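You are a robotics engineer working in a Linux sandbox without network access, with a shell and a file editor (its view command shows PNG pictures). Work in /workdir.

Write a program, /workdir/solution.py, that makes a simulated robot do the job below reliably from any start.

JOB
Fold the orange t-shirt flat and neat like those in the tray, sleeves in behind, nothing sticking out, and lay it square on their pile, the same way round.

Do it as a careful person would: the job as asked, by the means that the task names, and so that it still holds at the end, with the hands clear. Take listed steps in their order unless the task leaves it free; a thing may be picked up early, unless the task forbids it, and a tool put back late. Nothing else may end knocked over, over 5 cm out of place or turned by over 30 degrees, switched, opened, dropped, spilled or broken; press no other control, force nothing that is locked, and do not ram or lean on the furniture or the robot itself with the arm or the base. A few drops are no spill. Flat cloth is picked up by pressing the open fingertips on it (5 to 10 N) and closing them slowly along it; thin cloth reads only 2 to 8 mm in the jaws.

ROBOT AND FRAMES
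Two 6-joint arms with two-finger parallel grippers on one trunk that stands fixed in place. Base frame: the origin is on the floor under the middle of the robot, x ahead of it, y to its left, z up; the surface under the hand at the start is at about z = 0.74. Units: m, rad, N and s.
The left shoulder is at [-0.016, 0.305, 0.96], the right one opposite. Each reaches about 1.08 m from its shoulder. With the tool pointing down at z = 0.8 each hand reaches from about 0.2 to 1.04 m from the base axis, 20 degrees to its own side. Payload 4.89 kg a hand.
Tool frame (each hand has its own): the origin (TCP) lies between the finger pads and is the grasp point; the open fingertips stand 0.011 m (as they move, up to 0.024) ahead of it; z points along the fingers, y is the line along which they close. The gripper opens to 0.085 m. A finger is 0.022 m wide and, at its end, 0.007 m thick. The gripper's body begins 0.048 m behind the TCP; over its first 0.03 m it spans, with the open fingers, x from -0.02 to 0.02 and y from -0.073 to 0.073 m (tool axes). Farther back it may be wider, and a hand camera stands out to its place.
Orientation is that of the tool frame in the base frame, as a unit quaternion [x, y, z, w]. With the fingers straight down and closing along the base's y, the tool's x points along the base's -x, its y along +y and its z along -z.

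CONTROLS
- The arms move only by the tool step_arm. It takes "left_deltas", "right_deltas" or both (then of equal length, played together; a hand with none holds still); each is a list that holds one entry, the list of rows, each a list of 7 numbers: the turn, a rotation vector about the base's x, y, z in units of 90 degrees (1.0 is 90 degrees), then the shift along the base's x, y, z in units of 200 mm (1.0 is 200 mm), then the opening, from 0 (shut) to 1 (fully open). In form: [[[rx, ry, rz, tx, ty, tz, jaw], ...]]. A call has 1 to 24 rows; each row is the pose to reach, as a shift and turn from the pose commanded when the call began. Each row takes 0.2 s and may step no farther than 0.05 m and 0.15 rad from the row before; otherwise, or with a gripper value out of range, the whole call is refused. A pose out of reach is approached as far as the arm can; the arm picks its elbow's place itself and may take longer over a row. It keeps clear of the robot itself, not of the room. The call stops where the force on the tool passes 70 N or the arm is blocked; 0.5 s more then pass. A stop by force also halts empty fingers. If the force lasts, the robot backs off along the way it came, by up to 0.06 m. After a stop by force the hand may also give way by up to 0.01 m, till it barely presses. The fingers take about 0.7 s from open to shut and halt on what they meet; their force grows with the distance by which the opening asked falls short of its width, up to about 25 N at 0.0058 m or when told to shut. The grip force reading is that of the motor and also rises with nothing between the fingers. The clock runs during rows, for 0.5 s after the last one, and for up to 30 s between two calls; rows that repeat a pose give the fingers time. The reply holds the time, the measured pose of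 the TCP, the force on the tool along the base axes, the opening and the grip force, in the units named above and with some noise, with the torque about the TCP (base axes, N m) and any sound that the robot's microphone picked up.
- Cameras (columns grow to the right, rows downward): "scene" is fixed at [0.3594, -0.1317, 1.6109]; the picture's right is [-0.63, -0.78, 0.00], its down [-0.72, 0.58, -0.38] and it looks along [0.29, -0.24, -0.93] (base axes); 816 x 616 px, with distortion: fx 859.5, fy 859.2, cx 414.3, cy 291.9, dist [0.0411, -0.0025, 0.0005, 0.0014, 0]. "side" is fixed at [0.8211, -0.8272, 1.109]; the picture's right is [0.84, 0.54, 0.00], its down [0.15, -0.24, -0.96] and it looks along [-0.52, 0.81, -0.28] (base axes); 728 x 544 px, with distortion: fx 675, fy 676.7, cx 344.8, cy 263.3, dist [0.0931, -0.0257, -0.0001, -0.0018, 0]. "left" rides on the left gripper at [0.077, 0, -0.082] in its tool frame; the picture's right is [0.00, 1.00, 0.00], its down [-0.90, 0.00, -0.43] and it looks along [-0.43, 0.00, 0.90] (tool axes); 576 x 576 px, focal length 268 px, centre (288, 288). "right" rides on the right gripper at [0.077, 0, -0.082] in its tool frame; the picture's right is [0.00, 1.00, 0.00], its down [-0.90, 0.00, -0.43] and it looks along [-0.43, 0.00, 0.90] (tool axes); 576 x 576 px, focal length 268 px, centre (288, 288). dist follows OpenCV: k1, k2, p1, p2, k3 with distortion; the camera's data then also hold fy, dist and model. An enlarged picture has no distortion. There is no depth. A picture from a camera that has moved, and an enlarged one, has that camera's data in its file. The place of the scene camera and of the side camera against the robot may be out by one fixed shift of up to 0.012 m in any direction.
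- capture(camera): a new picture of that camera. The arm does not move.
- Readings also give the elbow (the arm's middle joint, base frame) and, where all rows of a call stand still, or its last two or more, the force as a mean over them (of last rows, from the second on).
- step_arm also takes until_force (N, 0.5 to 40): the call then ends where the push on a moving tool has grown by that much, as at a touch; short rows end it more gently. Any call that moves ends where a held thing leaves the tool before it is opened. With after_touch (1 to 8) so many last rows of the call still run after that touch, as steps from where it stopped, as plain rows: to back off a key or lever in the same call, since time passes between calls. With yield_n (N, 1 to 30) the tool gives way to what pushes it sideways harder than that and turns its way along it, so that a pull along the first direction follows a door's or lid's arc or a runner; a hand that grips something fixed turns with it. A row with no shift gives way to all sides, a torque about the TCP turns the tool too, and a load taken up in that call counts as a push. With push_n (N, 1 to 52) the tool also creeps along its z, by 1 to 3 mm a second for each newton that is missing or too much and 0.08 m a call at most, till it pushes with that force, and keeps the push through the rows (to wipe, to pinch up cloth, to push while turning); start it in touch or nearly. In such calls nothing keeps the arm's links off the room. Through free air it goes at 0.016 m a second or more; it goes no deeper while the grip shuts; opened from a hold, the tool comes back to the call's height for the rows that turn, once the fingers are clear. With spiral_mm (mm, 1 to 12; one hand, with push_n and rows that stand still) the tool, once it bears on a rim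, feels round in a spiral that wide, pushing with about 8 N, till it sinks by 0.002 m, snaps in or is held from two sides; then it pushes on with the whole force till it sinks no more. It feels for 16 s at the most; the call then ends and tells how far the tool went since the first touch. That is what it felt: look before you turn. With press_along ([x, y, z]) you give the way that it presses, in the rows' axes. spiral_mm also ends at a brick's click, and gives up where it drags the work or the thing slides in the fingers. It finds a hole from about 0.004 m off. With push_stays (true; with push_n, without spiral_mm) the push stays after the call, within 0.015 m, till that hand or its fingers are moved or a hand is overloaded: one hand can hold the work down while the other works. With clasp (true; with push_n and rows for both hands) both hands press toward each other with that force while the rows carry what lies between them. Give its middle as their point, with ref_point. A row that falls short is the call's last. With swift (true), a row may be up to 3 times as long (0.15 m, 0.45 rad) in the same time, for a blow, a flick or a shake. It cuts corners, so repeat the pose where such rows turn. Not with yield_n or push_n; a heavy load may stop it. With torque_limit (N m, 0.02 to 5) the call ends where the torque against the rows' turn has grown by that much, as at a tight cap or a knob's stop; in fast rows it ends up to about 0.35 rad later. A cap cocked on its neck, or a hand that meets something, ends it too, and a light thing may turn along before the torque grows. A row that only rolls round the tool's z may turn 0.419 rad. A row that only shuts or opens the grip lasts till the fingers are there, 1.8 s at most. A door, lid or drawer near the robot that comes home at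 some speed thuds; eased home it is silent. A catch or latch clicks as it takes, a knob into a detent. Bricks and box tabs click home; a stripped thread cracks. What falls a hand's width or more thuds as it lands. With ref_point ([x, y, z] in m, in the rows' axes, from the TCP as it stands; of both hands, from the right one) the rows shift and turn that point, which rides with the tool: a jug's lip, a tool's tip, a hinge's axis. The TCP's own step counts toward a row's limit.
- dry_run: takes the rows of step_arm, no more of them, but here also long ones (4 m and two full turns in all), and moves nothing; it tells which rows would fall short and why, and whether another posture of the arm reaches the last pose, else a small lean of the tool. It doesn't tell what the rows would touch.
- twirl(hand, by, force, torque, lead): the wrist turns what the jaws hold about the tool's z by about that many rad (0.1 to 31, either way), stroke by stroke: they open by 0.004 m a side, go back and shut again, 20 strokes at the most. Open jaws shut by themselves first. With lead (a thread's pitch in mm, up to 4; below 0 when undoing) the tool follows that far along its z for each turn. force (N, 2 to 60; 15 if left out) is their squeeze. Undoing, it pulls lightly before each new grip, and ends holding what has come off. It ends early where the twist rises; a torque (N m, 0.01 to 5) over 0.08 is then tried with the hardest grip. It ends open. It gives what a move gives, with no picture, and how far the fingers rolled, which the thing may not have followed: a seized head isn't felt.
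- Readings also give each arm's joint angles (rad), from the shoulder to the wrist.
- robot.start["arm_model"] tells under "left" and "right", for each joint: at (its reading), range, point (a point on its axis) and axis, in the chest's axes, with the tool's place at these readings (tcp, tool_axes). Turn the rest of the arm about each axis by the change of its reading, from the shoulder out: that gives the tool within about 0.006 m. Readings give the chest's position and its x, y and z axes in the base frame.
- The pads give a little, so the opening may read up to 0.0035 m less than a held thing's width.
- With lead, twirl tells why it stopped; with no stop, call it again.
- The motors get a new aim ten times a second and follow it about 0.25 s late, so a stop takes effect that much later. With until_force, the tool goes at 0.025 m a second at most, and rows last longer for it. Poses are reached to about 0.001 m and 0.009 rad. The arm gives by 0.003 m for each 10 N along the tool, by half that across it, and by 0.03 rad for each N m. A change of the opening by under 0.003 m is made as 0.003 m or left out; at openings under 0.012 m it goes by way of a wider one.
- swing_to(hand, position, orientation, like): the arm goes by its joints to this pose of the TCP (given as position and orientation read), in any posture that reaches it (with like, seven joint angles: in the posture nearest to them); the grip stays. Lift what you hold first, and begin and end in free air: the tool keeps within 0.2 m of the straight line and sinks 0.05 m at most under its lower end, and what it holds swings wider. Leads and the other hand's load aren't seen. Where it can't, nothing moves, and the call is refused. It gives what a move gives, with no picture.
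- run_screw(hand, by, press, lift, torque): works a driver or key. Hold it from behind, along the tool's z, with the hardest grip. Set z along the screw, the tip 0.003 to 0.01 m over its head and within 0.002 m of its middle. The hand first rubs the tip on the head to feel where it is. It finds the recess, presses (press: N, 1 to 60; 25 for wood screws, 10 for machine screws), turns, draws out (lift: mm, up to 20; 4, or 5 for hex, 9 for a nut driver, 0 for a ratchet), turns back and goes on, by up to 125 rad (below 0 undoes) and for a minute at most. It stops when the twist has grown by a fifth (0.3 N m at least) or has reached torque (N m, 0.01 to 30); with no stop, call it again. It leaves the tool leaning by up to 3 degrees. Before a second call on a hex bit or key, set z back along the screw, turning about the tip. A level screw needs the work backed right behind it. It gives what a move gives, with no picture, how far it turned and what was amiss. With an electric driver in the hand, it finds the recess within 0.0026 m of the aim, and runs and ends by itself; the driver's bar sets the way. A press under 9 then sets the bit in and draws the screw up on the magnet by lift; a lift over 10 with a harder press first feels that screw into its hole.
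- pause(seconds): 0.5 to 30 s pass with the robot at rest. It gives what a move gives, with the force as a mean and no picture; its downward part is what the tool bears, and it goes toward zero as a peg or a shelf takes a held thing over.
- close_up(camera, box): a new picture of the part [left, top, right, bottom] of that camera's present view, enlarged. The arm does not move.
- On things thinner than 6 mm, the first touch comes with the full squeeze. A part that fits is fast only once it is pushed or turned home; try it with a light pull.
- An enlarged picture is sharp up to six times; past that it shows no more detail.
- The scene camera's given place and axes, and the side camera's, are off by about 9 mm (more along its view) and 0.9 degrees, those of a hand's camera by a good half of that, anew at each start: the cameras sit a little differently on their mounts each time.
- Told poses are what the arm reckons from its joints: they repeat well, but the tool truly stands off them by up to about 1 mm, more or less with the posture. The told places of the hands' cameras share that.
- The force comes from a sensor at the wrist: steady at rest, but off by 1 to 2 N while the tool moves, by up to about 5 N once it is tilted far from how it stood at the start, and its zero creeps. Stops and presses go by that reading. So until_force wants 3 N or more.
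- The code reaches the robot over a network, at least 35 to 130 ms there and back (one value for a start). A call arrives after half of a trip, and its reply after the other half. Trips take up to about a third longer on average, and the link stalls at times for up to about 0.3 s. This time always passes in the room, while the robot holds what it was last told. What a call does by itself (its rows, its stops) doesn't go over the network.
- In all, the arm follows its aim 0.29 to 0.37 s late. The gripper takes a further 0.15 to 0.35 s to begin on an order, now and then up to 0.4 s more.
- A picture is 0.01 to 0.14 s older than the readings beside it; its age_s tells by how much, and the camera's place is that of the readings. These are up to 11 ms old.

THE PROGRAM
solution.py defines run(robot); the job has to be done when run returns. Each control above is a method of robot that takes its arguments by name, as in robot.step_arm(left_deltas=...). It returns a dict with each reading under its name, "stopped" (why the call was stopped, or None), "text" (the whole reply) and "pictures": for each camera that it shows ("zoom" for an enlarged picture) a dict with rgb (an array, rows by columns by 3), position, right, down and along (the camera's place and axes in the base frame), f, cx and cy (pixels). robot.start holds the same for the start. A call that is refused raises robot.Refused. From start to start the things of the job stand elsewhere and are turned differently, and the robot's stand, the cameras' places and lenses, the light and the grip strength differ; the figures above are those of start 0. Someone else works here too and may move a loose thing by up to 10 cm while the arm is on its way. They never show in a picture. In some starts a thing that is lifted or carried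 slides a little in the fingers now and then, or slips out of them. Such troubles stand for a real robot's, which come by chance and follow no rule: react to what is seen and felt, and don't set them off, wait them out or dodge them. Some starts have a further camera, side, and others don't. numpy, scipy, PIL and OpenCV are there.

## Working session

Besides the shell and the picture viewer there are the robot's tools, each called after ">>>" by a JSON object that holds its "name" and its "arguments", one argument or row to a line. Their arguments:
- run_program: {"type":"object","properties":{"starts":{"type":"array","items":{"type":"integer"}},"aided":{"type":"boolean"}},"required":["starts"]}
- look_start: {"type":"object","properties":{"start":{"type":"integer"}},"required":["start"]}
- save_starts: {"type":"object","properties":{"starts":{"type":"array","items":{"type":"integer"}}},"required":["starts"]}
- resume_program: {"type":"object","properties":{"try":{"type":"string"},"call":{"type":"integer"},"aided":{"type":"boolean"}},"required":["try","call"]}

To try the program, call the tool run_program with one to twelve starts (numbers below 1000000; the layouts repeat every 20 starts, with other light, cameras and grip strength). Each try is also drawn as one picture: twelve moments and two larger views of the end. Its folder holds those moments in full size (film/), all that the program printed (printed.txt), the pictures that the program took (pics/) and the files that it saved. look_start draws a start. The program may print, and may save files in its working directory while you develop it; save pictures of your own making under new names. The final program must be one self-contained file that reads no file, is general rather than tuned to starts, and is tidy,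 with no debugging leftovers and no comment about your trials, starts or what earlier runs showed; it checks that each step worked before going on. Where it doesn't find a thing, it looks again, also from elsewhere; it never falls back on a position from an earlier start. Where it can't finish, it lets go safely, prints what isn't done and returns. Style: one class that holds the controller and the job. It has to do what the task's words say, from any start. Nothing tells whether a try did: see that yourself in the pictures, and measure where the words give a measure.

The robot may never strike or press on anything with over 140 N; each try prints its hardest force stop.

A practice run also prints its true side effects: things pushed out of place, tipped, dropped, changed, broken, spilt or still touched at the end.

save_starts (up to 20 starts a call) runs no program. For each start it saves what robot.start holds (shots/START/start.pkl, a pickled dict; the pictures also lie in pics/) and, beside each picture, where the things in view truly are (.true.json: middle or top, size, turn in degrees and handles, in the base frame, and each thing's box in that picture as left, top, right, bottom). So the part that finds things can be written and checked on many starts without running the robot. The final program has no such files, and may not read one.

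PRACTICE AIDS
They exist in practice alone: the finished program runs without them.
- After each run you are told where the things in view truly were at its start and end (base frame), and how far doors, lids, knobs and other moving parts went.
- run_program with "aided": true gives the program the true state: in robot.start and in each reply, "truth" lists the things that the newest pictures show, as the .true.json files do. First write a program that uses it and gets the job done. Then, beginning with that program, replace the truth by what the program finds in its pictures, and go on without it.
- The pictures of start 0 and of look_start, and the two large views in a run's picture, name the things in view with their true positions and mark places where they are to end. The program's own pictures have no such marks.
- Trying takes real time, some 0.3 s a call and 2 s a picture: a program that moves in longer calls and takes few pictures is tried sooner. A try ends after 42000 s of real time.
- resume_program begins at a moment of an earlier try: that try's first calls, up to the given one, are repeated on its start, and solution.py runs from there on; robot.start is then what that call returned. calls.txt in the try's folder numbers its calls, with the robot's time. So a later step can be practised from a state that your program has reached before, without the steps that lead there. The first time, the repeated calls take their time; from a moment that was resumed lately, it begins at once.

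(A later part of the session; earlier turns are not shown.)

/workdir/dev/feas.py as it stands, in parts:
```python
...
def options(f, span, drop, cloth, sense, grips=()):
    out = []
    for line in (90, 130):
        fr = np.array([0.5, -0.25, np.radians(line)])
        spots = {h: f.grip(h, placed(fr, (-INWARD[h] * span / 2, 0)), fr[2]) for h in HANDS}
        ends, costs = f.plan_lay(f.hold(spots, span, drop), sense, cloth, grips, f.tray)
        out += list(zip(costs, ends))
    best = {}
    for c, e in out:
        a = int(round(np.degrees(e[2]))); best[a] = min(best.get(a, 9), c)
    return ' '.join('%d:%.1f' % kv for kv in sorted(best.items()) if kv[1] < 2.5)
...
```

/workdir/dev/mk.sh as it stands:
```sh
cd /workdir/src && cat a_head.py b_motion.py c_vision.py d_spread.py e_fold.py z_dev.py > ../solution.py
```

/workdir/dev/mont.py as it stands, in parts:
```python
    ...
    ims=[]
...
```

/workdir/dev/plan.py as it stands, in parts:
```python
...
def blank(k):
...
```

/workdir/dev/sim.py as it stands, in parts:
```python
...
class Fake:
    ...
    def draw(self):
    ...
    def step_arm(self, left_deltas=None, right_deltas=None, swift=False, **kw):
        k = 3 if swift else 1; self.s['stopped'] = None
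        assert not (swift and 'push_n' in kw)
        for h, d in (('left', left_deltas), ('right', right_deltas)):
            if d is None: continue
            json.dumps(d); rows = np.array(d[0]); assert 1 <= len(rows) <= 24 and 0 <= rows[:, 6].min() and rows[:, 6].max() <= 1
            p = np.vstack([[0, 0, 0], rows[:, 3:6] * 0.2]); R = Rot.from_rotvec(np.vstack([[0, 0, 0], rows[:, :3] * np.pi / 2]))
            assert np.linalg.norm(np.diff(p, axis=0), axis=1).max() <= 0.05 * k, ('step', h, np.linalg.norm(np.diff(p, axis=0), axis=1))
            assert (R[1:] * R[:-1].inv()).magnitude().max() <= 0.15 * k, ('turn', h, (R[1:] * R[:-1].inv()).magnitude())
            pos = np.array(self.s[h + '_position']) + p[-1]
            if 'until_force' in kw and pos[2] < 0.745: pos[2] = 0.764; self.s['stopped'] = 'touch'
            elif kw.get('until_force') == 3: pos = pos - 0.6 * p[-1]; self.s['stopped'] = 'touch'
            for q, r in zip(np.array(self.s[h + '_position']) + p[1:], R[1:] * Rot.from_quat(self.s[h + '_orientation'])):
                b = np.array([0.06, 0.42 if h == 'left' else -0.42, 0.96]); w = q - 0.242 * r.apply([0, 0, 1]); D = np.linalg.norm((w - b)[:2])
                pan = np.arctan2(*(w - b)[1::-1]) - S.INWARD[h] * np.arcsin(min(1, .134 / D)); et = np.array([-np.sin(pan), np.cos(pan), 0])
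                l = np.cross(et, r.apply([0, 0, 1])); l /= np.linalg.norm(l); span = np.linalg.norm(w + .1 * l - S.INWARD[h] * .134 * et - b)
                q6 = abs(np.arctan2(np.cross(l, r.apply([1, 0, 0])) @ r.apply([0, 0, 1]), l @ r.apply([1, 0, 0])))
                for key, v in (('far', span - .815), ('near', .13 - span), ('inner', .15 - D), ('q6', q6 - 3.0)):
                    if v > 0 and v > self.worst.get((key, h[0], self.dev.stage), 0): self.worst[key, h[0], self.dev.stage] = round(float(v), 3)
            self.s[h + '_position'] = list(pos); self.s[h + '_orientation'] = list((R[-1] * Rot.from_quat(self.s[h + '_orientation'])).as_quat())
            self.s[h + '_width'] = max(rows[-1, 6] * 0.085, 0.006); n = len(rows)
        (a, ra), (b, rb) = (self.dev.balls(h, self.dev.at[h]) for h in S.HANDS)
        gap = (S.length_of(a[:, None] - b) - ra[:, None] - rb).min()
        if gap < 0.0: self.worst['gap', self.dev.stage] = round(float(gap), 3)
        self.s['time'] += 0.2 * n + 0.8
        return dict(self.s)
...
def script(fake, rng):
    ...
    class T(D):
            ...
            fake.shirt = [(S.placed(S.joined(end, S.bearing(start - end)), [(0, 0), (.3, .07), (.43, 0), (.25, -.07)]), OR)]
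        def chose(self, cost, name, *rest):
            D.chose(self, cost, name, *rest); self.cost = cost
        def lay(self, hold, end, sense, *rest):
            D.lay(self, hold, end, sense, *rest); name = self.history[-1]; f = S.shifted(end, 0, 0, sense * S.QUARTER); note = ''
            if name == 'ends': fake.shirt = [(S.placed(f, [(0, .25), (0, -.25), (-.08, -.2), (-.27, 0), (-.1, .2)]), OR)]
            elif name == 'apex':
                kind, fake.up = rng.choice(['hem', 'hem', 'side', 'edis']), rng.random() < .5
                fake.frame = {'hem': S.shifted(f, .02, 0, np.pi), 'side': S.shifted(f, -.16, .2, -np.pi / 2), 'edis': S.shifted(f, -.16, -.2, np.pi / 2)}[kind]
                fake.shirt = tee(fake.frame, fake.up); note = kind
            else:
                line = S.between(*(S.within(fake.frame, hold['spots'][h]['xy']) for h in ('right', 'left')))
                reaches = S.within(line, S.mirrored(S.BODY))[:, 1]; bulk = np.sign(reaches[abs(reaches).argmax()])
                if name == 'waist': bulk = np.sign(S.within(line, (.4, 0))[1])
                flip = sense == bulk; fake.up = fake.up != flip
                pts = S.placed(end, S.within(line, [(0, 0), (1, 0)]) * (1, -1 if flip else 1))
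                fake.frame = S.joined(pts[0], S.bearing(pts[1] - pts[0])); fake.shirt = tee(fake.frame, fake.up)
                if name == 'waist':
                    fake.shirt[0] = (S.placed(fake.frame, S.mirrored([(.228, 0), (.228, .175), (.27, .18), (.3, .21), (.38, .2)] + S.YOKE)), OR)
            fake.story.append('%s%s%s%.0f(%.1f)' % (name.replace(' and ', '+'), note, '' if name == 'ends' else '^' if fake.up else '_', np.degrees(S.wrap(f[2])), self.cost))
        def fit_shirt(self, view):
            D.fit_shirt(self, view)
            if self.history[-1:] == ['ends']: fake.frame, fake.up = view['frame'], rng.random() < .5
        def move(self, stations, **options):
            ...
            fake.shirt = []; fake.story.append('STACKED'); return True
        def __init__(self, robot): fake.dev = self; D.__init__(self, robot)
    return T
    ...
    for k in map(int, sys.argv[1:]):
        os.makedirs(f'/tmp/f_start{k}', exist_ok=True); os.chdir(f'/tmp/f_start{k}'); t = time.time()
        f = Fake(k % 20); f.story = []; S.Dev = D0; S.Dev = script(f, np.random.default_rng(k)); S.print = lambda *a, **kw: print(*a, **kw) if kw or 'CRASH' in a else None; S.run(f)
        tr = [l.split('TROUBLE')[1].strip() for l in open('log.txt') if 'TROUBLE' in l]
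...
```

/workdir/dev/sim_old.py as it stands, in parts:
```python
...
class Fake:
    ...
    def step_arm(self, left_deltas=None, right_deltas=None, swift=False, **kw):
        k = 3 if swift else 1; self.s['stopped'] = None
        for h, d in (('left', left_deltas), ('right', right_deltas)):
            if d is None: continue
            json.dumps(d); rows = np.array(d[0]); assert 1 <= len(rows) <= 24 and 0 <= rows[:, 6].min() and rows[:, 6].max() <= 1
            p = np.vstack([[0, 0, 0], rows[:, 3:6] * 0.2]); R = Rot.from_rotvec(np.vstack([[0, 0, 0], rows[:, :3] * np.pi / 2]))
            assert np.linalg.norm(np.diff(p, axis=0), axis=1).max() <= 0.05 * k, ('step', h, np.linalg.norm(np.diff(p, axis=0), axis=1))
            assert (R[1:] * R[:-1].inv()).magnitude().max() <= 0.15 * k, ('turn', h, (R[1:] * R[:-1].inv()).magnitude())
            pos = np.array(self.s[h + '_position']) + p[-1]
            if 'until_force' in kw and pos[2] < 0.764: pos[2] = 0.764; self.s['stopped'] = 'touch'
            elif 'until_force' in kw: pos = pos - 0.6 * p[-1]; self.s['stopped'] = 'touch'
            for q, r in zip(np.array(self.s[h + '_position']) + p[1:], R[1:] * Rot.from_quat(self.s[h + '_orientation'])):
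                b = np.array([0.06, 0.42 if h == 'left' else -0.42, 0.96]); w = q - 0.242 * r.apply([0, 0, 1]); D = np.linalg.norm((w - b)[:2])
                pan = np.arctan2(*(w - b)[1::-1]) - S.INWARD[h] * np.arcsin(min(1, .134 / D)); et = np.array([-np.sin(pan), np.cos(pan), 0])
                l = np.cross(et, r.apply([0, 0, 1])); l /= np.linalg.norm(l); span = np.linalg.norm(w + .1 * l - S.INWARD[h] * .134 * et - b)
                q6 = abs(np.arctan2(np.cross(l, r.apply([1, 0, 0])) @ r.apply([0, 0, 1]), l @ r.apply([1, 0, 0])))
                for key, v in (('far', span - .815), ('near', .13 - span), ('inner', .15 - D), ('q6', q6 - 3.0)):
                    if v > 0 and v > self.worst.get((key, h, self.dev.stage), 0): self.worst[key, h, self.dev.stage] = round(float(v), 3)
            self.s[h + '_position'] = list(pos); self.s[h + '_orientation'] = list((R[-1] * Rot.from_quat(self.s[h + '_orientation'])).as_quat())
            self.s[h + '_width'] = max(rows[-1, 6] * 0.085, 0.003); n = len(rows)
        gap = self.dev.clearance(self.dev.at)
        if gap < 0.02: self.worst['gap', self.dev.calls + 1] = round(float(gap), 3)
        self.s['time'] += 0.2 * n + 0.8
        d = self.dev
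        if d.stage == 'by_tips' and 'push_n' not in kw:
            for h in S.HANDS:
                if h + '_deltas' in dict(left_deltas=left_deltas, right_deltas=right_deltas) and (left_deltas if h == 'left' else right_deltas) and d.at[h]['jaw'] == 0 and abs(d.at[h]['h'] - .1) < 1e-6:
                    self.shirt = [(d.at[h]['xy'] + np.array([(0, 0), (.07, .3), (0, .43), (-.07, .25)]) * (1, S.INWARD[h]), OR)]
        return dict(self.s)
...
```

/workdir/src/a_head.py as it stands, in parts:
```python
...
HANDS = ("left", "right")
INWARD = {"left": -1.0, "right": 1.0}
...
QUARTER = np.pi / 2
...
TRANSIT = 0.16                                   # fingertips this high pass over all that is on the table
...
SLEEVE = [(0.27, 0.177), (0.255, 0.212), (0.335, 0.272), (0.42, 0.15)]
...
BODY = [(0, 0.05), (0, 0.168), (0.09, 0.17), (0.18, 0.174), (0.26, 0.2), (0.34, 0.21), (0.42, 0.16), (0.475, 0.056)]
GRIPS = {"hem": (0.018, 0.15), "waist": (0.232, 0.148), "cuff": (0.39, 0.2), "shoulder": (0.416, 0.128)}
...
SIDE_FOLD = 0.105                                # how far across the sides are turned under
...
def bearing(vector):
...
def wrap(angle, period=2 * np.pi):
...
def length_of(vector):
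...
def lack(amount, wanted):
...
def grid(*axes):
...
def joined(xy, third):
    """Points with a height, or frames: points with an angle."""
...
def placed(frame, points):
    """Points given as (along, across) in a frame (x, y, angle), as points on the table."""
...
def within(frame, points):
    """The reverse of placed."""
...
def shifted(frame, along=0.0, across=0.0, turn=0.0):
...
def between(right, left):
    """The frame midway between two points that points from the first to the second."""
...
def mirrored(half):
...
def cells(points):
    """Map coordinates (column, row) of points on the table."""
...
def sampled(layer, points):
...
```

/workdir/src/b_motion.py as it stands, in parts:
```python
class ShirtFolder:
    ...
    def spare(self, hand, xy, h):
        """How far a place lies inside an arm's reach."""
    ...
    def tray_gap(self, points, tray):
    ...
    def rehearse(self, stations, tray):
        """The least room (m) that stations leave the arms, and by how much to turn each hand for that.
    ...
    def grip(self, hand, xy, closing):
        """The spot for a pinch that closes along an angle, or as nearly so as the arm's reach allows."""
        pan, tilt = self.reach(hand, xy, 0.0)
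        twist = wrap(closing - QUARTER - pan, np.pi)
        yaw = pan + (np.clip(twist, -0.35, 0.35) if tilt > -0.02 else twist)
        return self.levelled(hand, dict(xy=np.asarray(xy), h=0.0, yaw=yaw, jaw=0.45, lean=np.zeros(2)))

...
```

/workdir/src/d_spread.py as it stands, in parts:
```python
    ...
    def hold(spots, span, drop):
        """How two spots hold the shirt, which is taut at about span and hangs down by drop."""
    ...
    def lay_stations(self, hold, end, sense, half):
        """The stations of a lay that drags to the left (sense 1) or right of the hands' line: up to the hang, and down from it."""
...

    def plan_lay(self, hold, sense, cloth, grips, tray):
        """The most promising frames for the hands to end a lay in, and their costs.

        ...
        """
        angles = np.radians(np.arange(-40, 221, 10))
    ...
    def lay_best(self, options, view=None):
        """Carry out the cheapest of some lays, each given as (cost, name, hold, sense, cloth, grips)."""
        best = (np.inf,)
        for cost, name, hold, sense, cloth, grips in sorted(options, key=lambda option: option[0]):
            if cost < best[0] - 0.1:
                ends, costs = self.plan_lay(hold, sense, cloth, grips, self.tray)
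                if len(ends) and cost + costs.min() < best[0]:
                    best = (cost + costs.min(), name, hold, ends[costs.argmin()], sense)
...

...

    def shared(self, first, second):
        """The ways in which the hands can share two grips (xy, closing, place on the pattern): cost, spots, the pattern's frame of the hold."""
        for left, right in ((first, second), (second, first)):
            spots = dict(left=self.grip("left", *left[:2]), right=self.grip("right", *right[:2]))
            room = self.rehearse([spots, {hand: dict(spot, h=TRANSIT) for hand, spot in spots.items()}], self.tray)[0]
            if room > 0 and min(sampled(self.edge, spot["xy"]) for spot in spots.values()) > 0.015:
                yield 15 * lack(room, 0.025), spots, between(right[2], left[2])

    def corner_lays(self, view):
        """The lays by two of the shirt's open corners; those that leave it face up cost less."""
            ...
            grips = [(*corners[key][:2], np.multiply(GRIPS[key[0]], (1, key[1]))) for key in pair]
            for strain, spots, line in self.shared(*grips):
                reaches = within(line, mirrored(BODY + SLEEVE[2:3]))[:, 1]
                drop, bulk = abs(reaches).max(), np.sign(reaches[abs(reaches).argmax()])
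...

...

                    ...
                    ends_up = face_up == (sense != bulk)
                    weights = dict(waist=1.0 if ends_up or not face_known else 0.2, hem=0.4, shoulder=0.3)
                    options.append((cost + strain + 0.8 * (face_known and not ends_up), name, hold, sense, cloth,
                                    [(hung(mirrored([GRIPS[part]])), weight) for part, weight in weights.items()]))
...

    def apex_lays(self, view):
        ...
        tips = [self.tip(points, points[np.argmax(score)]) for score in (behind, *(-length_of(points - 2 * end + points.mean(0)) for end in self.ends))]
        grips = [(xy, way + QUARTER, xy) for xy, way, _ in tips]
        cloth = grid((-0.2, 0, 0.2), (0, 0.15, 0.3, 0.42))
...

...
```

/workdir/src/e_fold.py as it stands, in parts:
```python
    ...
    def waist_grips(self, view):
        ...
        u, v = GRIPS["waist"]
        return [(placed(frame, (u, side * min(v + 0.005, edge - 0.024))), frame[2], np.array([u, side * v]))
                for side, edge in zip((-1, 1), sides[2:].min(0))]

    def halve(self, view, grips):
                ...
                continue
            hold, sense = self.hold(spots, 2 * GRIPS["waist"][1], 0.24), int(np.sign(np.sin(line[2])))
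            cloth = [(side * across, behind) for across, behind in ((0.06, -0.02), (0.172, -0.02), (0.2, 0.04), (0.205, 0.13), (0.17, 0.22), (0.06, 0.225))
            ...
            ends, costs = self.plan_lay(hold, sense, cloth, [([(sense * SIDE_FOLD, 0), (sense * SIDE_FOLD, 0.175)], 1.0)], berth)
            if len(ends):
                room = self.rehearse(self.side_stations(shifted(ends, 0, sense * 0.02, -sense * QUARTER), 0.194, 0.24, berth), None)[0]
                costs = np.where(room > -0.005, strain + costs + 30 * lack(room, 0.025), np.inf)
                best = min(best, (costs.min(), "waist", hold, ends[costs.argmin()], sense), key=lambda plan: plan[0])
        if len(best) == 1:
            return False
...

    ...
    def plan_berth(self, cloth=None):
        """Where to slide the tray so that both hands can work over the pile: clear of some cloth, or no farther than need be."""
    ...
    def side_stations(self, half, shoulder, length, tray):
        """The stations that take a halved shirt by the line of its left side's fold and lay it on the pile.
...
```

```bash
cd /workdir; python3 - <<'EOF'
import re
s = open('src/d_spread.py').read()
a = s.index("    def plan_lay("); b = s.index("    def lay(self")
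s = s[:a] + '''    def plan_lay(self, hold, sense, cloth, pairs, tray):
        """The most promising frames for the hands to end a lay in, and their costs.

        cloth is the outline that the shirt will have, and pairs are the points that may be pinched next,
        with a weight for each pair.  All are given as (along the hands' line, behind it).
        """
        def stations():
            return sum(self.lay_stations(hold, ends, sense, hold["span"] / 2), [])

        def cheapest(extra, count):
            order = np.argsort(cost + extra)[:max(1, min(count, np.sum(cost + extra < 4)))]
            return ends[order], cost[order]

        def strain(room):
            return np.where(room > 0, 20 * lack(room, 0.03), 10.0)

        ends = grid(np.arange(0.24, 1.0, 0.02), np.arange(-0.6, 0.25, 0.02), np.radians(np.arange(-40, 221, 10)))
        cost = 0.03 * abs(ends[:, 2] - hold["frame"][2])
        extremes = slice(5, None, 6)
        ends, cost = cheapest(strain(np.min([self.spare(hand, spot["xy"], spot["h"]) for station in stations()[extremes]
                                             for hand, spot in station.items()], axis=0)), len(ends))
        ground, hands = (placed(ends[:, None], np.multiply(points, (1, -sense))) for points in (cloth, mirrored([(0, hold["span"] / 2)])[:, ::-1]))
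        free = np.minimum(sampled(self.room, ground), np.minimum(self.tray_gap(ground, tray), self.tray_gap(ground, self.tray)))
        cost += 12 * lack(free, 0.025).max(1) + 40 * lack(free, 0).max(1) + 15 * lack(sampled(self.edge, ground), 0.01).mean(1)
        cost += 20 * lack(sampled(self.edge, hands), 0.04).max(1)
        ends, cost = cheapest(0, 3000)
        extra = strain(self.rehearse(stations()[extremes], self.tray)[0])
        ends, cost = cheapest(extra, 700)
        for pair, weight in pairs:
            first, second = (placed(ends, np.multiply(point, (1, -sense))) for point in pair)
            closing = bearing(first - second) + QUARTER
            cost += weight * np.min([np.minimum(way[0], 1.5) for way in self.shared((first, closing), (second, closing))], axis=0)
        ends, cost = cheapest(strain(self.rehearse(stations()[extremes], self.tray)[0]), 200)
        room = self.rehearse(stations(), self.tray)[0]
        return ends, np.where(room > 0, cost + strain(room), np.inf)

''' + s[b:]
a = s.index("    def shared("); b = s.index("    def corner_lays(")
s = s[:a] + '''    def shared(self, first, second):
        """Both ways for the hands to share two grips (xy, closing): the cost, infinite where there is no room, the spots, and the grips."""
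        for left, right in ((first, second), (second, first)):
            spots = dict(left=self.grip("left", *left[:2]), right=self.grip("right", *right[:2]))
            room = self.rehearse([spots, {hand: dict(spot, h=TRANSIT) for hand, spot in spots.items()}], self.tray)[0]
            room = np.min([room, *(sampled(self.edge, spot["xy"]) - 0.015 for spot in spots.values())], axis=0)
            yield np.where(room > 0, 15 * lack(room, 0.025) + 0.5 * length_of(spots["left"]["lean"]), np.inf), spots, (right, left)

''' + s[b:]
s = s.replace('''            for strain, spots, line in self.shared(*grips):
                reaches''', '''            for strain, spots, (right, left) in self.shared(*grips):
                line = between(right[2], left[2])
                reaches''')
s = s.replace('''                    weights = dict(waist=1.0 if ends_up or not face_known else 0.2, hem=0.4, shoulder=0.3)
''', '''                    weights = dict(waist=1.0 if ends_up or not face_known else 0.1, hem=0.4, shoulder=0.4)
''')
s = s.replace("if len(ends) and cost + costs.min() < best[0]:", "if cost + costs.min() < best[0]:")
s = s.replace("grips = [(xy, way + QUARTER, xy) for xy, way, _ in tips]", "grips = [(xy, way + QUARTER) for xy, way, _ in tips]")
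s = s.replace("for cost, name, hold, sense, cloth, grips in sorted(", "for cost, name, hold, sense, cloth, pairs in sorted(").replace("self.plan_lay(hold, sense, cloth, grips, self.tray)", "self.plan_lay(hold, sense, cloth, pairs, self.tray)").replace("hold, sense, cloth, grips).", "hold, sense, cloth, pairs).")
open('src/d_spread.py','w').write(s)
s = open('src/b_motion.py').read()
s = s.replace("yaw = pan + (np.clip(twist, -0.35, 0.35) if tilt > -0.02 else twist)", "yaw = pan + np.where(tilt > -0.02, np.clip(twist, -0.35, 0.35), twist)")
open('src/b_motion.py','w').write(s)
s = open('src/e_fold.py').read()
s = s.replace('''        for strain, spots, line in self.shared(*grips):
            if any(''', '''        for strain, spots, (right, left) in self.shared(*grips):
            if np.isinf(strain) or any(''').replace("int(np.sign(np.sin(line[2])))", "int(np.sign(left[2] - right[2]))").replace("frame[2], np.array([u, side * v]))", "frame[2], side)")
s = s.replace('''            if len(ends):
                room = self.rehearse(self.side_stations(shifted(ends, 0, sense * 0.02, -sense * QUARTER), 0.194, 0.24, berth), None)[0]
                costs = np.where(room > -0.005, strain + costs + 30 * lack(room, 0.025), np.inf)
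                best = min(best, (costs.min(), "waist", hold, ends[costs.argmin()], sense), key=lambda plan: plan[0])
''', '''            room = self.rehearse(self.side_stations(shifted(ends, 0, sense * 0.02, -sense * QUARTER), 0.194, 0.24, berth), None)[0]
            costs = np.where(room > -0.005, strain + costs + 30 * lack(room, 0.025), np.inf)
            best = min(best, (costs.min(), "waist", hold, ends[costs.argmin()], sense), key=lambda plan: plan[0])
''')
open('src/e_fold.py','w').write(s)
s = open('dev/sim.py').read()
s = s.replace("self.worst['gap', self.dev.stage] =", "self.worst['gap', self.dev.calls + 1] =")
open('dev/sim.py','w').write(s)
s = open('dev/feas.py').read()
s = s.replace("out += list(zip(costs, ends))", "out += [(c, e) for c, e in zip(costs, ends) if c < 9]")
open('dev/feas.py','w').write(s)
EOF
sh dev/mk.sh; cd dev; time python3 feas.py 1 3 5 6
```

```text
layout 1
   hem 1 80:1.7 90:0.7 100:0.9 110:0.9 120:1.0 130:1.1 140:0.6 150:1.1 180:1.8 190:1.9 210:1.1
   hem -1 30:1.8 40:2.2
   sh 1 80:1.1 90:0.6 100:1.4 110:1.1 120:0.8 130:0.5 140:0.6 150:0.8 160:0.7 170:0.8 200:1.0
   sh -1 20:1.1 30:0.8 40:0.9 50:1.5 90:1.5 140:1.2
   side 1 90:1.8 100:2.2 120:0.8 220:1.6
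   side -1 
   apex 1 90:1.5 220:1.6
   apex -1 30:2.4
layout 3
   hem 1 100:2.0 170:2.5 180:2.1 200:1.9 210:1.6
   hem -1 10:2.3 20:1.0
   sh 1 10:1.5 20:2.0 180:1.5 190:1.3 200:1.0
   sh -1 -10:2.4 0:1.7 10:1.5 20:1.1 30:1.4 40:1.5 160:1.5 170:1.3 180:1.3 190:1.5 200:1.8
   side 1 
   side -1 
   apex 1 90:2.4 100:2.5
   apex -1 
layout 5
   hem 1 90:1.5 100:0.3 110:0.9 120:1.1 130:1.4 140:1.5 150:1.5 160:1.7 170:0.7 180:1.6 210:1.9
   hem -1 
   sh 1 80:2.1 90:2.0 100:1.1 110:1.7 120:2.2 130:2.3 140:1.9 150:1.4 160:0.6 170:1.4 180:1.7 200:1.6
   sh -1 20:2.1 30:1.6
   side 1 110:2.4
   side -1 100:2.5
   apex 1 
   apex -1 
layout 6
   hem 1 90:1.7 100:1.0 110:1.2 120:1.0 140:1.5 190:1.0 200:1.3 210:0.9
   hem -1 20:2.5
   sh 1 90:0.5 100:1.2 110:1.1 120:0.9 130:0.8 170:1.4 190:1.6 200:0.9
   sh -1 10:2.1 20:0.8 30:0.9 40:1.2 90:0.5 100:0.3 160:2.0 170:2.1 180:2.1 190:2.4 200:2.5
   side 1 90:2.0 100:2.1 120:1.8 220:1.6
   side -1 
   apex 1 90:1.3 100:1.9 220:1.7
   apex -1 90:1.0
real	0m36.033s
user	0m34.558s
sys	0m1.664s
```

```bash
cd /workdir; cat > dev/simall.sh <<'EOF'
cd /workdir; o=${1:-0}
(timeout 560 python3 dev/sim.py $(seq $o 2 $((o+19))) > /tmp/a.txt 2>&1 &  timeout 560 python3 dev/sim.py $(seq $((o+1)) 2 $((o+19))) > /tmp/b.txt 2>&1; wait); cat /tmp/a.txt /tmp/b.txt | sort -n | sed 's/shoulder/sh/g' | cut -c1-330
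EOF
sed -i 's/^        def __init__(self, robot): fake.dev = self/        def open_up(self, view):\n            if self.history.count("tips") > 2: raise SystemError("loop")\n            D.open_up(self, view)\n        def __init__(self, robot): fake.dev = self/' dev/sim.py; export OMP_NUM_THREADS=1; sh dev/simall.sh
```

```text
0 t 266 cpu 14 ends-180(0.1) hem+cuff^-170(2.3) hem+sh^-170(1.8) waist^80(0.9) push STACKED push {('gap', 89): -0.008, ('gap', 90): -0.008}  [-0.001  0.    -0.002]
CRASH SystemError('loop')
CRASH SystemError('loop')
1 t 446 cpu 34 ends40(0.1) hem+cuff_-180(4.0) hem+hem_-180(3.1) hem+hem_-180(4.2) sh+sh^-150(2.6) waist^100(2.4) push {('gap', 175): -0.041} ['the tray was not found', 'the tray was not found', 'the tray was not found', 'the tray was not found'] [-0.018  0.435 -0.367]
2 t 492 cpu 33 ends-180(0.0) hem+cuff_-170(1.3) hem+sh^30(3.0) sh+sh^-180(2.0) waist^80(1.9) ends-180(0.0) hem+cuff_-170(1.4) hem+sh^30(3.0) sh+sh^10(1.9) waist^-160(1.1) push STACKED push {('gap', 133): -0.003, ('gap', 134): -0.003}  [ 0.001  0.001 -0.004]
3 t 1080 cpu 143 ends-180(0.2) hem+cuff_-180(4.4) hem+sh_-170(3.7) sh+sh^-70(3.6) hem+sh_-170(3.7) sh+sh^-70(3.4) sh+sh^-80(4.5) hem+sh_-170(4.2) sh+sh^-70(4.1) sh+sh^-80(4.7) hem+sh_-170(4.1) sh+sh^-70(4.1) hem+sh_-170(3.7) sh+sh^-70(3.7) {('gap', 89): -0.009, ('gap', 90): -0.009}  [0. 0. 0.]
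4 t 224 cpu 11 ends-180(0.0) hem+cuff^-180(0.6) waist^170(0.1) push STACKED push   [-0.001  0.     0.001]
5 t 981 cpu 88 ends30(0.1) hem+cuff_-180(4.2) hem+sh_-180(4.3) hem+sh_-180(5.1) hem+sh_-180(5.4) hem+sh_-180(5.7) hem+cuff_-170(6.0) hem+hem^0(0.8) waist^60(0.2) push push ends-180(0.1) ends30(0.1) hem+cuff_-180(4.2) {('gap', 89): -0.009, ('gap', 90): -0.009, ('gap', 416): -0.009, ('gap', 417): -0.009} ['the arms have no room fo
6 t 300 cpu 24 ends-180(0.1) apexside^0(4.4) hem+hem_-60(3.2) hem+hem^-150(4.5) waist^-170(1.2) push STACKED push {('gap', 87): -0.009, ('gap', 111): -0.0, ('gap', 112): -0.0, ('gap', 133): -0.006, ('gap', 134): -0.006}  [ 0.    -0.    -0.004]
7 t 229 cpu 11 ends-180(0.0) hem+cuff^-180(0.7) waist^80(0.5) push STACKED push   [-0.     0.    -0.001]
8 t 259 cpu 15 ends-170(0.0) hem+cuff_-170(1.0) sh+sh^90(1.8) waist^-150(0.2) push STACKED push {('gap', 109): -0.003}  [-0.001 -0.    -0.   ]
9 t 231 cpu 10 ends-170(0.0) hem+cuff^-170(2.0) waist^50(1.5) push STACKED push   [-0.001 -0.     0.001]
10 t 859 cpu 86 ends-180(0.1) hem+cuff^-160(1.8) hem+cuff^-180(2.8) hem+sh^-180(2.0) waist^80(1.4) ends-180(0.1) hem+cuff_-160(1.8) hem+cuff^-60(3.2) cuff+cuff_40(1.2) hem+hem^20(0.5) waist^80(1.4) ends-180(0.1) hem+cuff^-160(1.8) hem+cuff^-180(2.8) {('gap', 425): -0.011, ('gap', 426): -0.011, ('gap', 447): -0.004, ('gap', 448):
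11 t 263 cpu 13 ends-170(0.0) hem+cuff_-170(2.0) sh+sh^10(2.0) waist^-170(0.3) push STACKED push   [-0.001 -0.     0.002]
12 t 292 cpu 22 ends-170(0.0) hem+cuff_-160(1.2) hem+sh_170(2.9) hem+hem^-170(1.6) waist^-160(0.3) push STACKED push {('gap', 133): -0.012, ('gap', 134): -0.012}  [-0.001  0.    -0.   ]
13 t 233 cpu 11 ends-170(0.0) hem+cuff^-170(0.9) waist^50(0.9) push STACKED push   [-0.001 -0.    -0.001]
14 t 291 cpu 21 ends-180(0.0) hem+cuff^-160(1.4) hem+cuff^-160(2.7) hem+hem^-180(1.6) waist^-180(0.4) push STACKED push   [-0.001 -0.001  0.001]
15 t 231 cpu 11 ends-170(0.0) hem+cuff^-170(0.8) waist^60(0.4) push STACKED push   [-0.001  0.    -0.001]
16 t 230 cpu 12 ends-180(0.0) hem+cuff^-180(0.9) waist^80(0.1) push STACKED push   [-0.001 -0.     0.001]
17 t 265 cpu 14 ends-180(0.0) hem+cuff^-160(1.8) hem+sh^-170(2.6) waist^50(1.4) push STACKED push   [-0.001 -0.     0.005]
18 t 262 cpu 19 ends-180(0.1) hem+cuff_-170(2.3) hem+hem^-70(2.7) waist^-160(1.2) push STACKED push {('gap', 89): -0.008, ('gap', 90): -0.008}  [-0.001 -0.001  0.001]
19 t 302 cpu 18 ends-180(0.0) hem+cuff_-170(1.3) hem+sh_-170(2.3) sh+sh^-90(1.9) waist^80(0.9) push STACKED push {('gap', 131): -0.001}  [-0.001 -0.    -0.001]
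```

```bash
cd /workdir; python3 - <<'EOF'
s = open('dev/sim.py').read()
s = s.replace("            D.fit_shirt(self, view)\n", """            D.fit_shirt(self, view); im, top = fake.draw(); im = np.where(top[..., :1] > 0, top, im)[..., ::-1].copy()
            for h, col in (('left', (0, 0, 255)), ('right', (0, 160, 0))):
                for r in (.31, .926, 1.05): cv2.circle(im, tuple(S.cells(self.shoulder[h][:2]).astype(int).tolist()), int(r / S.CELL), col, 1)
            cv2.putText(im, '%s %s' % (self.number, fake.story[-1].replace('shoulder', 'sh') if fake.story else ''), (10, 130), 0, 1.3, (0, 0, 0), 3)
            cv2.imwrite('s%02d.jpg' % len(glob.glob('s*.jpg')), im[90:580, 50:780])
""")
s = s.replace("t = time.time()\n", "t = time.time(); os.system('rm -f s*.jpg')\n")
s = s.replace('if self.history.count("tips") > 2:', 'if self.history.count("tips") > 1:')
s = s.replace("        def chose(self, cost, name, *rest):\n", "        def chose(self, cost, name, *rest):\n            if len(self.history) > 9: raise SystemError('long')\n")
open('dev/sim.py','w').write(s)
EOF
export OMP_NUM_THREADS=1; (python3 dev/sim.py 1 5 >/dev/null & python3 dev/sim.py 3 10 > /dev/null; wait); python3 dev/mont.py view/a.png 7 185 $(for k in 1 3 5 10; do ls /tmp/f_start$k/s*.jpg | sed -n 2,8p; done); grep -E "TROUBLE|SLID|halved \(" /tmp/f_start{1,5,10}/log.txt | cut -c1-150 | awk 'NR<6 || /start5|start10/' | head -20
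```

```text
/tmp/f_start1/log.txt:[ 272.8    29] JUDGE [ 0.483 -0.053  4.869] score 52 {'shoulder+1': 0.03, 'cuff+1': 0.14, 'shoulder-1': 0.06, 'cuff-1': 0.15} pr
/tmp/f_start1/log.txt:[ 274.4    29] SLIDE [ 0.459 -0.683  0.23 ] to [ 0.437 -0.249 -0.13 ]
/tmp/f_start1/log.txt:[ 289.6    30] TROUBLE the tray was not found
/tmp/f_start1/log.txt:[ 296.4    30] TROUBLE the tray was not found
/tmp/f_start1/log.txt:[ 303.2    30] TROUBLE the tray was not found
/tmp/f_start5/log.txt:[ 376.0    33] JUDGE [0.736 0.161 4.189] score 52 {'shoulder+1': 0.01, 'cuff+1': 0.13, 'shoulder-1': 0.02, 'cuff-1': 0.15} print
/tmp/f_start5/log.txt:[ 378.4    33] SLIDE [ 0.492 -0.864  0.03 ] to [ 0.587 -0.455 -0.33 ]
/tmp/f_start5/log.txt:[ 393.6    34] SLID [ 0.587 -0.456 -0.328]
/tmp/f_start5/log.txt:[ 396.4    34] TROUBLE the arms have no room for the next move
/tmp/f_start5/log.txt:[ 405.0    35] JUDGE [0.736 0.161 4.189] score 53 {'shoulder+1': 0.01, 'cuff+1': 0.13, 'shoulder-1': 0.02, 'cuff-1': 0.15} print
/tmp/f_start5/log.txt:[ 406.8    35] SLIDE [ 0.587 -0.456 -0.329] to [ 0.587 -0.455 -0.33 ]
/tmp/f_start5/log.txt:[ 408.0    35] SLID [ 0.587 -0.456 -0.329]
/tmp/f_start5/log.txt:[ 410.8    35] TROUBLE the arms have no room for the next move
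/tmp/f_start5/log.txt:[ 419.4    36] JUDGE [0.736 0.161 4.189] score 52 {'shoulder+1': 0.01, 'cuff+1': 0.13, 'shoulder-1': 0.02, 'cuff-1': 0.15} print
/tmp/f_start5/log.txt:[ 421.2    36] SLIDE [ 0.587 -0.456 -0.329] to [ 0.587 -0.455 -0.33 ]
/tmp/f_start5/log.txt:[ 422.4    36] SLID [ 0.587 -0.455 -0.329]
/tmp/f_start5/log.txt:[ 425.2    37] TROUBLE the arms have no room for the next move
/tmp/f_start5/log.txt:[ 433.8    38] JUDGE [0.736 0.161 4.189] score 52 {'shoulder+1': 0.01, 'cuff+1': 0.15, 'shoulder-1': 0.02, 'cuff-1': 0.15} print
/tmp/f_start5/log.txt:[ 433.8    38] SLIDE [ 0.588 -0.455 -0.329] to [ 0.492 -0.864  0.03 ]
/tmp/f_start5/log.txt:[ 449.8    38] SLID [ 0.495 -0.864  0.027]
```

View /workdir/view/a.png

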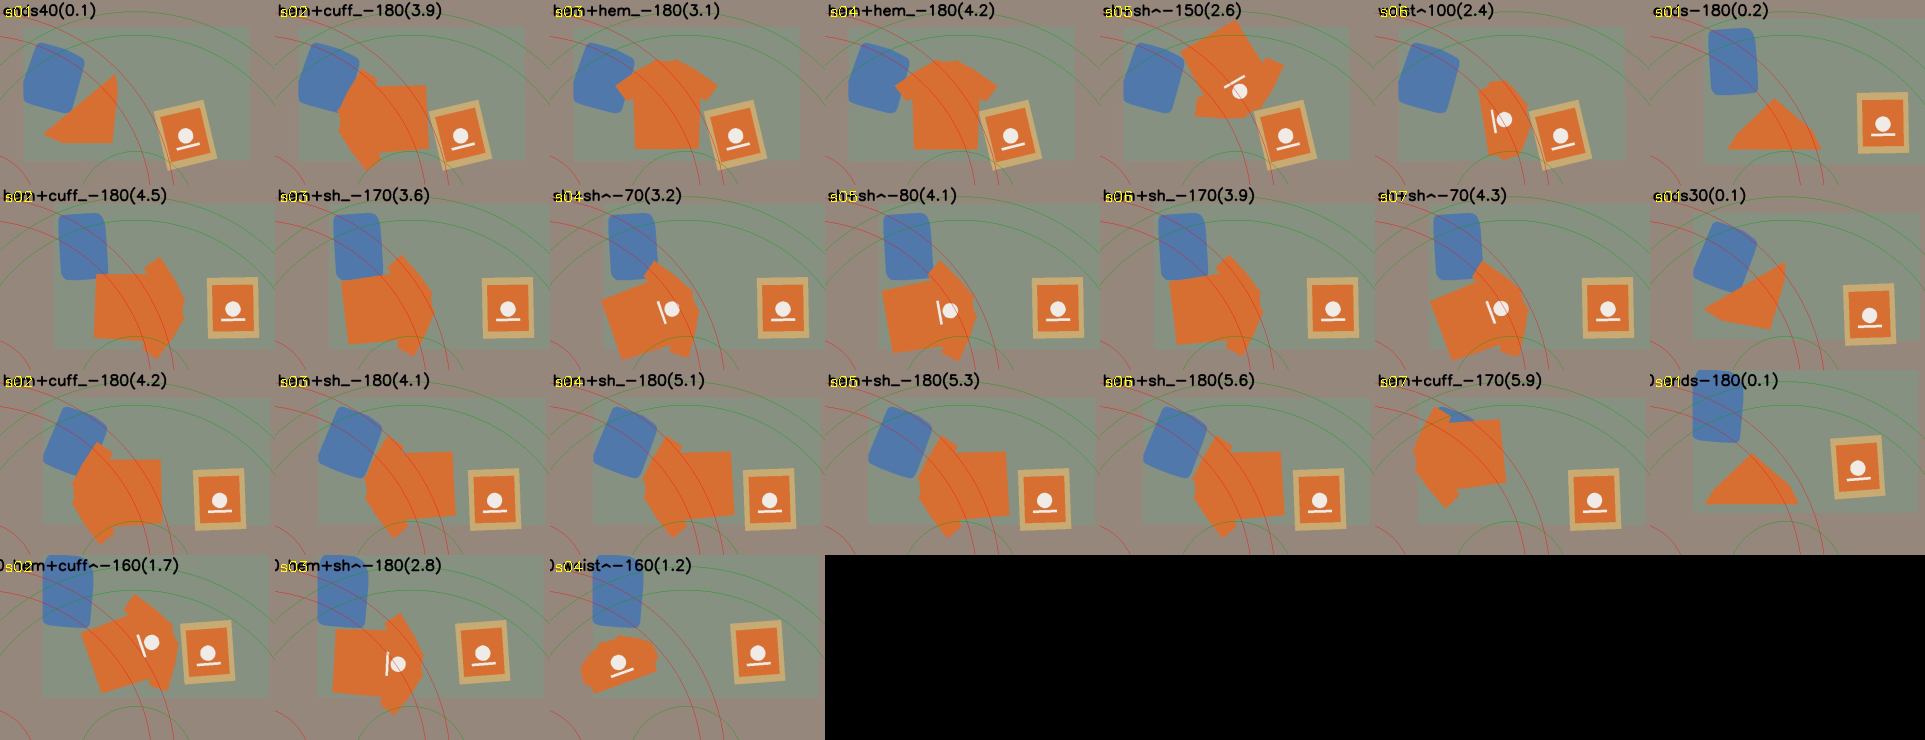

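```bash
cd /workdir
cd dev; python3 - <<'EOF'
from plan import *
import glob, json
for k in range(20):
    T = {}
    for f_ in glob.glob(f'/workdir/shots/{k}/pics/*.true.json'):
        for t in json.load(open(f_))['things']: T.setdefault(t['name'], t)
    for f_ in glob.glob(f'/workdir/runs/006_start{k}/0*.pkl'):
        for t in pickle.load(open(f_, 'rb')).get('truth', []): T.setdefault(t['name'], t)
    if 'wash tub' not in T: continue
    t = T['wash tub']; f = blank(k); fr = np.array([*t['centre'][:2], np.radians(t['yaw'] + 90)])
    pts = placed(fr, [(-.15, 0), (-.15, -.09), (-.12, -.115), (0, -.115), (.12, -.115)])
    print(k, t['size'], np.round(fr, 2), np.round(sampled(f.room, pts), 3))
EOF
```

```text
0 [0.23, 0.3, 0.085] [ 0.87 -0.12  0.  ] [ 0.     0.    -0.012 -0.014 -0.014]
1 [0.23, 0.3, 0.085] [ 0.74 -0.01 -0.28] [-0.017 -0.008 -0.006 -0.004 -0.004]
2 [0.23, 0.3, 0.085] [ 0.86 -0.04  0.14] [-0.014 -0.008 -0.008 -0.008 -0.006]
3 [0.23, 0.3, 0.085] [ 0.82 -0.15  0.05] [-0.016 -0.012 -0.016 -0.018 -0.016]
4 [0.23, 0.3, 0.085] [ 0.94  0.05 -0.16] [-0.012 -0.008 -0.008 -0.008 -0.012]
5 [0.23, 0.3, 0.085] [ 0.77 -0.11 -0.35] [-0.013 -0.008 -0.006 -0.012 -0.008]
6 [0.23, 0.3, 0.085] [ 0.77 -0.07 -0.02] [-0.012 -0.006 -0.006 -0.006 -0.006]
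8 [0.23, 0.3, 0.085] [ 0.86  0.01 -0.09] [-0.004 -0.002 -0.014 -0.018 -0.016]
9 [0.23, 0.3, 0.085] [ 0.85 -0.04 -0.14] [-0.017 -0.016 -0.022 -0.024 -0.022]
10 [0.23, 0.3, 0.085] [ 0.94 -0.08 -0.07] [-0.014 -0.008 -0.004 -0.008 -0.004]
11 [0.23, 0.3, 0.085] [ 0.85  0.01 -0.03] [-0.008 -0.006 -0.012 -0.012 -0.006]
14 [0.23, 0.3, 0.085] [0.86 0.05 0.14] [-0.004  0.003  0.008  0.004  0.002]
17 [0.23, 0.3, 0.085] [ 0.86 -0.03  0.02] [-0.002 -0.001 -0.006 -0.008 -0.008]
18 [0.23, 0.3, 0.085] [ 0.9  -0.11  0.33] [-0.008 -0.006 -0.014 -0.019 -0.017]
19 [0.23, 0.3, 0.085] [ 0.89 -0.1  -0.16] [-0.008 -0.003 -0.004 -0.004 -0.002]
```

```bash
cd /workdir/dev; cat > mdp.py <<'EOF'
from plan import *
import itertools
CLOSING = dict(hem=np.radians(45), shoulder=np.radians(118), cuff=np.radians(140), waist=0.0)
KINDS = [("hem", "hem", -1, 0.0), ("hem", "cuff", 1, 0.3), ("shoulder", "shoulder", -1, 0.4), ("hem", "shoulder", 1, 0.5), ("waist", "waist", -1, 0.0)]
def point(g): return np.multiply(GRIPS[g[0]], (1, g[1]))
def pinches(f, frames):
    out = {}
    for (a, b, same, cost), side in itertools.product(KINDS, (1, -1)):
        if side == same == -1: continue
        grips = [(placed(frames, point(g)), frames[..., 2] + g[1] * CLOSING[g[0]], g) for g in ((a, side), (b, side * same))]
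        for strain, spots, (r, l) in f.shared(*grips):
            if a == 'waist': strain = strain + sum(5 * lack(TOL, abs(np.cos(s['yaw'] - frames[..., 2]))) * 0 + 5 * np.maximum(0, abs(np.cos(s['yaw'] - frames[..., 2])) - TOL) for s in spots.values())
            out[r[2], l[2]] = strain + cost
    return out
TOL = 0.35
def table(f):
    T = {}
    for key in pinches(f, np.array([[.5, -.3, 0]])):
        if key[0][1] < 0: continue
        line = between(point(key[0]), point(key[1])); span = length_of(point(key[0]) - point(key[1]))
        pts = within(line, mirrored(BODY + SLEEVE[2:3] * (key[0][0] != key[1][0]))); far = within(line, mirrored(BODY + SLEEVE[2:3]))[:, 1]
        bulk = np.sign(far[abs(far).argmax()]); fr = np.array([0.5, -0.25, np.radians(90)])
        spots = {h: f.grip(h, placed(fr, (-INWARD[h] * span / 2, 0)), fr[2]) for h in HANDS}
        hold = f.hold(spots, span, abs(far).max()); cloth = np.column_stack([pts[:, 0], abs(pts[:, 1]) - .015])
        for sense in (1, -1):
            if key[0][0] == 'waist':
                berth = f.plan_berth(); hold['drop'] = .24
                cloth = [(side * across, behind) for across, behind in ((0.06, -0.02), (0.172, -0.02), (0.2, 0.04), (0.205, 0.13), (0.17, 0.22), (0.06, 0.225)) for side in (1, -1)]
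                ends, costs = f.plan_lay(hold, sense, cloth, [([(sense * SIDE_FOLD, 0), (sense * SIDE_FOLD, 0.175)], 1.0)], berth)
                room = f.rehearse(f.side_stations(shifted(ends, 0, sense * 0.02, -sense * QUARTER), 0.194, 0.24, berth), None)[0]
                T['waist', 'waist', sense] = (ends, np.where(room > -0.005, costs + 30 * lack(room, 0.025), np.inf), None); continue
            ends, costs = f.plan_lay(hold, sense, cloth, [], f.tray)
            p = placed(ends[:, None], within(line, [(0, 0), (1, 0)]) * (1, -1 if sense == bulk else 1)); frames = joined(p[:, 0], bearing(p[:, 1] - p[:, 0]))
            T[key[0][0], key[1][0], sense] = (ends, costs, pinches(f, frames))
    return T
def upsense(key, up):
    line = between(point(key[0]), point(key[1])); bulk = np.sign(within(line, (.3, 0))[1])
    return int(-bulk if up else bulk)
def solve(T):
    V = {(r, l, s): 20.0 for r, l, s in T}; P = {}
    for _ in range(8):
        for (r, l, ups) in V:
            if r == 'waist': V[r, l, ups] = min(20, T[r, l, ups][1].min()); continue
            for s in (1, -1):
                ends, costs, nxt = T[r, l, s]; up = s == ups
                for key, strain in nxt.items():
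                    if key[0][0] == 'waist' and not up: continue
                    state = (key[0][0], key[1][0], upsense(key, up)); c = 1 + costs + strain + V[state]
                    if c.min() < V[r, l, ups]: i = c.argmin(); V[r, l, ups] = c.min(); P[r, l, ups] = (s, ends[i], costs[i], strain[i], state)
    return V, P
def story(V, P, st):
    out = []
    while st in P and len(out) < 6:
        s, e, c, strain, nx = P[st]; out.append('%s-%s d%.0f(%.1f,%.1f)' % (st[0][0], st[1][0], np.degrees(wrap(e[2] + s * QUARTER)), c, strain)); st = nx
    return ' '.join(out) + ' W%+d(%.1f)' % (st[2], V[st])
if __name__ == '__main__':
    for k in map(int, sys.argv[1:]):
        t = time.time(); f = blank(k); f.room = f.room + float(os.environ.get('GAIN', 0)); T = table(f); V, P = solve(T); print('layout', k, '%.0fs' % (time.time() - t), ' '.join('%s%s%+d:%.1f' % (r[0], l[0], s, v) for (r, l, s), v in V.items()))
        for st in (('hem', 'hem', 1), ('hem', 'hem', -1), ('hem', 'cuff', -1), ('cuff', 'hem', -1)): print('    ', story(V, P, st))
EOF
sed -i 's/self.rehearse(stations()\[extremes\], self.tray)\[0\]), 200)/self.rehearse(stations()[extremes], self.tray)[0]), 400)/' ../src/d_spread.py; sh mk.sh; export OMP_NUM_THREADS=1; (python3 mdp.py 1 3 10 > /tmp/a.txt & python3 mdp.py 5 6 2 > /tmp/b.txt; wait); cat /tmp/a.txt /tmp/b.txt
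```

```text
layout 1 14s hh+1:2.6 hh-1:5.4 ch+1:5.3 ch-1:8.8 hc+1:3.6 hc-1:5.5 ss+1:4.1 ss-1:3.6 sh+1:4.2 sh-1:6.6 hs+1:3.4 hs-1:5.5 ww+1:0.8 ww-1:2.4
     h-h d-130(0.6,0.2) W+1(0.8)
     h-h d-70(3.4,0.2) W+1(0.8)
     h-c d-70(3.7,0.0) W+1(0.8)
     c-h d-160(3.5,0.7) s-s d-60(1.5,0.3) W+1(0.8)
layout 3 17s hh+1:6.3 hh-1:4.2 ch+1:5.2 ch-1:8.3 hc+1:6.9 hc-1:8.9 ss+1:4.1 ss-1:4.1 sh+1:3.7 sh-1:6.1 hs+1:4.2 hs-1:6.8 ww+1:1.8 ww-1:1.8
     h-h d-70(1.0,0.1) h-h d-70(1.0,0.4) W+1(1.8)
     h-h d-70(1.0,0.4) W+1(1.8)
     h-c d-160(3.5,0.2) h-h d-70(1.0,0.4) W+1(1.8)
     c-h d-50(2.4,0.8) s-s d-70(1.0,0.3) W-1(1.8)
layout 10 18s hh+1:3.2 hh-1:2.7 ch+1:2.6 ch-1:2.6 hc+1:2.7 hc-1:2.9 ss+1:2.8 ss-1:2.2 sh+1:2.2 sh-1:2.2 hs+1:2.0 hs-1:2.5 ww+1:0.9 ww-1:1.4
     h-h d-80(1.0,0.2) W+1(0.9)
     h-h d30(0.4,0.0) W-1(1.4)
     h-c d30(0.5,0.1) W-1(1.4)
     c-h d30(0.4,0.3) W+1(0.9)
layout 5 12s hh+1:8.2 hh-1:11.4 ch+1:8.7 ch-1:12.4 hc+1:6.0 hc-1:10.5 ss+1:7.3 ss-1:10.9 sh+1:6.2 sh-1:10.1 hs+1:4.4 hs-1:9.0 ww+1:1.9 ww-1:3.8
     h-h d-100(0.7,0.6) h-c d-180(3.1,0.0) W+1(1.9)
     h-h d-140(1.6,0.5) h-h d-100(0.7,0.6) h-c d-180(3.1,0.0) W+1(1.9)
     h-c d0(3.2,0.4) h-c d-180(3.1,0.0) W+1(1.9)
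     c-h d0(3.3,0.7) s-s d-80(3.4,1.0) W+1(1.9)
layout 6 16s hh+1:3.3 hh-1:7.1 ch+1:6.1 ch-1:6.9 hc+1:3.9 hc-1:6.2 ss+1:4.7 ss-1:2.4 sh+1:4.5 sh-1:5.2 hs+1:2.3 hs-1:3.0 ww+1:1.0 ww-1:3.0
     h-h d-150(1.0,0.3) W+1(1.0)
     h-h d-60(2.6,0.5) h-s d-10(0.8,0.2) W+1(1.0)
     h-c d-150(1.8,0.5) h-s d-10(0.8,0.2) W+1(1.0)
     c-h d-170(2.7,0.9) s-s d10(0.3,0.1) W+1(1.0)
layout 2 17s hh+1:2.5 hh-1:2.0 ch+1:2.4 ch-1:3.1 hc+1:2.2 hc-1:3.3 ss+1:2.2 ss-1:2.0 sh+1:2.0 sh-1:2.6 hs+1:1.9 hs-1:2.5 ww+1:0.9 ww-1:1.1
     h-h d-70(0.6,0.1) W+1(0.9)
     h-h d-70(0.1,0.0) W+1(0.9)
     h-c d-70(1.5,0.0) W+1(0.9)
     c-h d-60(1.0,0.0) W-1(1.1)
```

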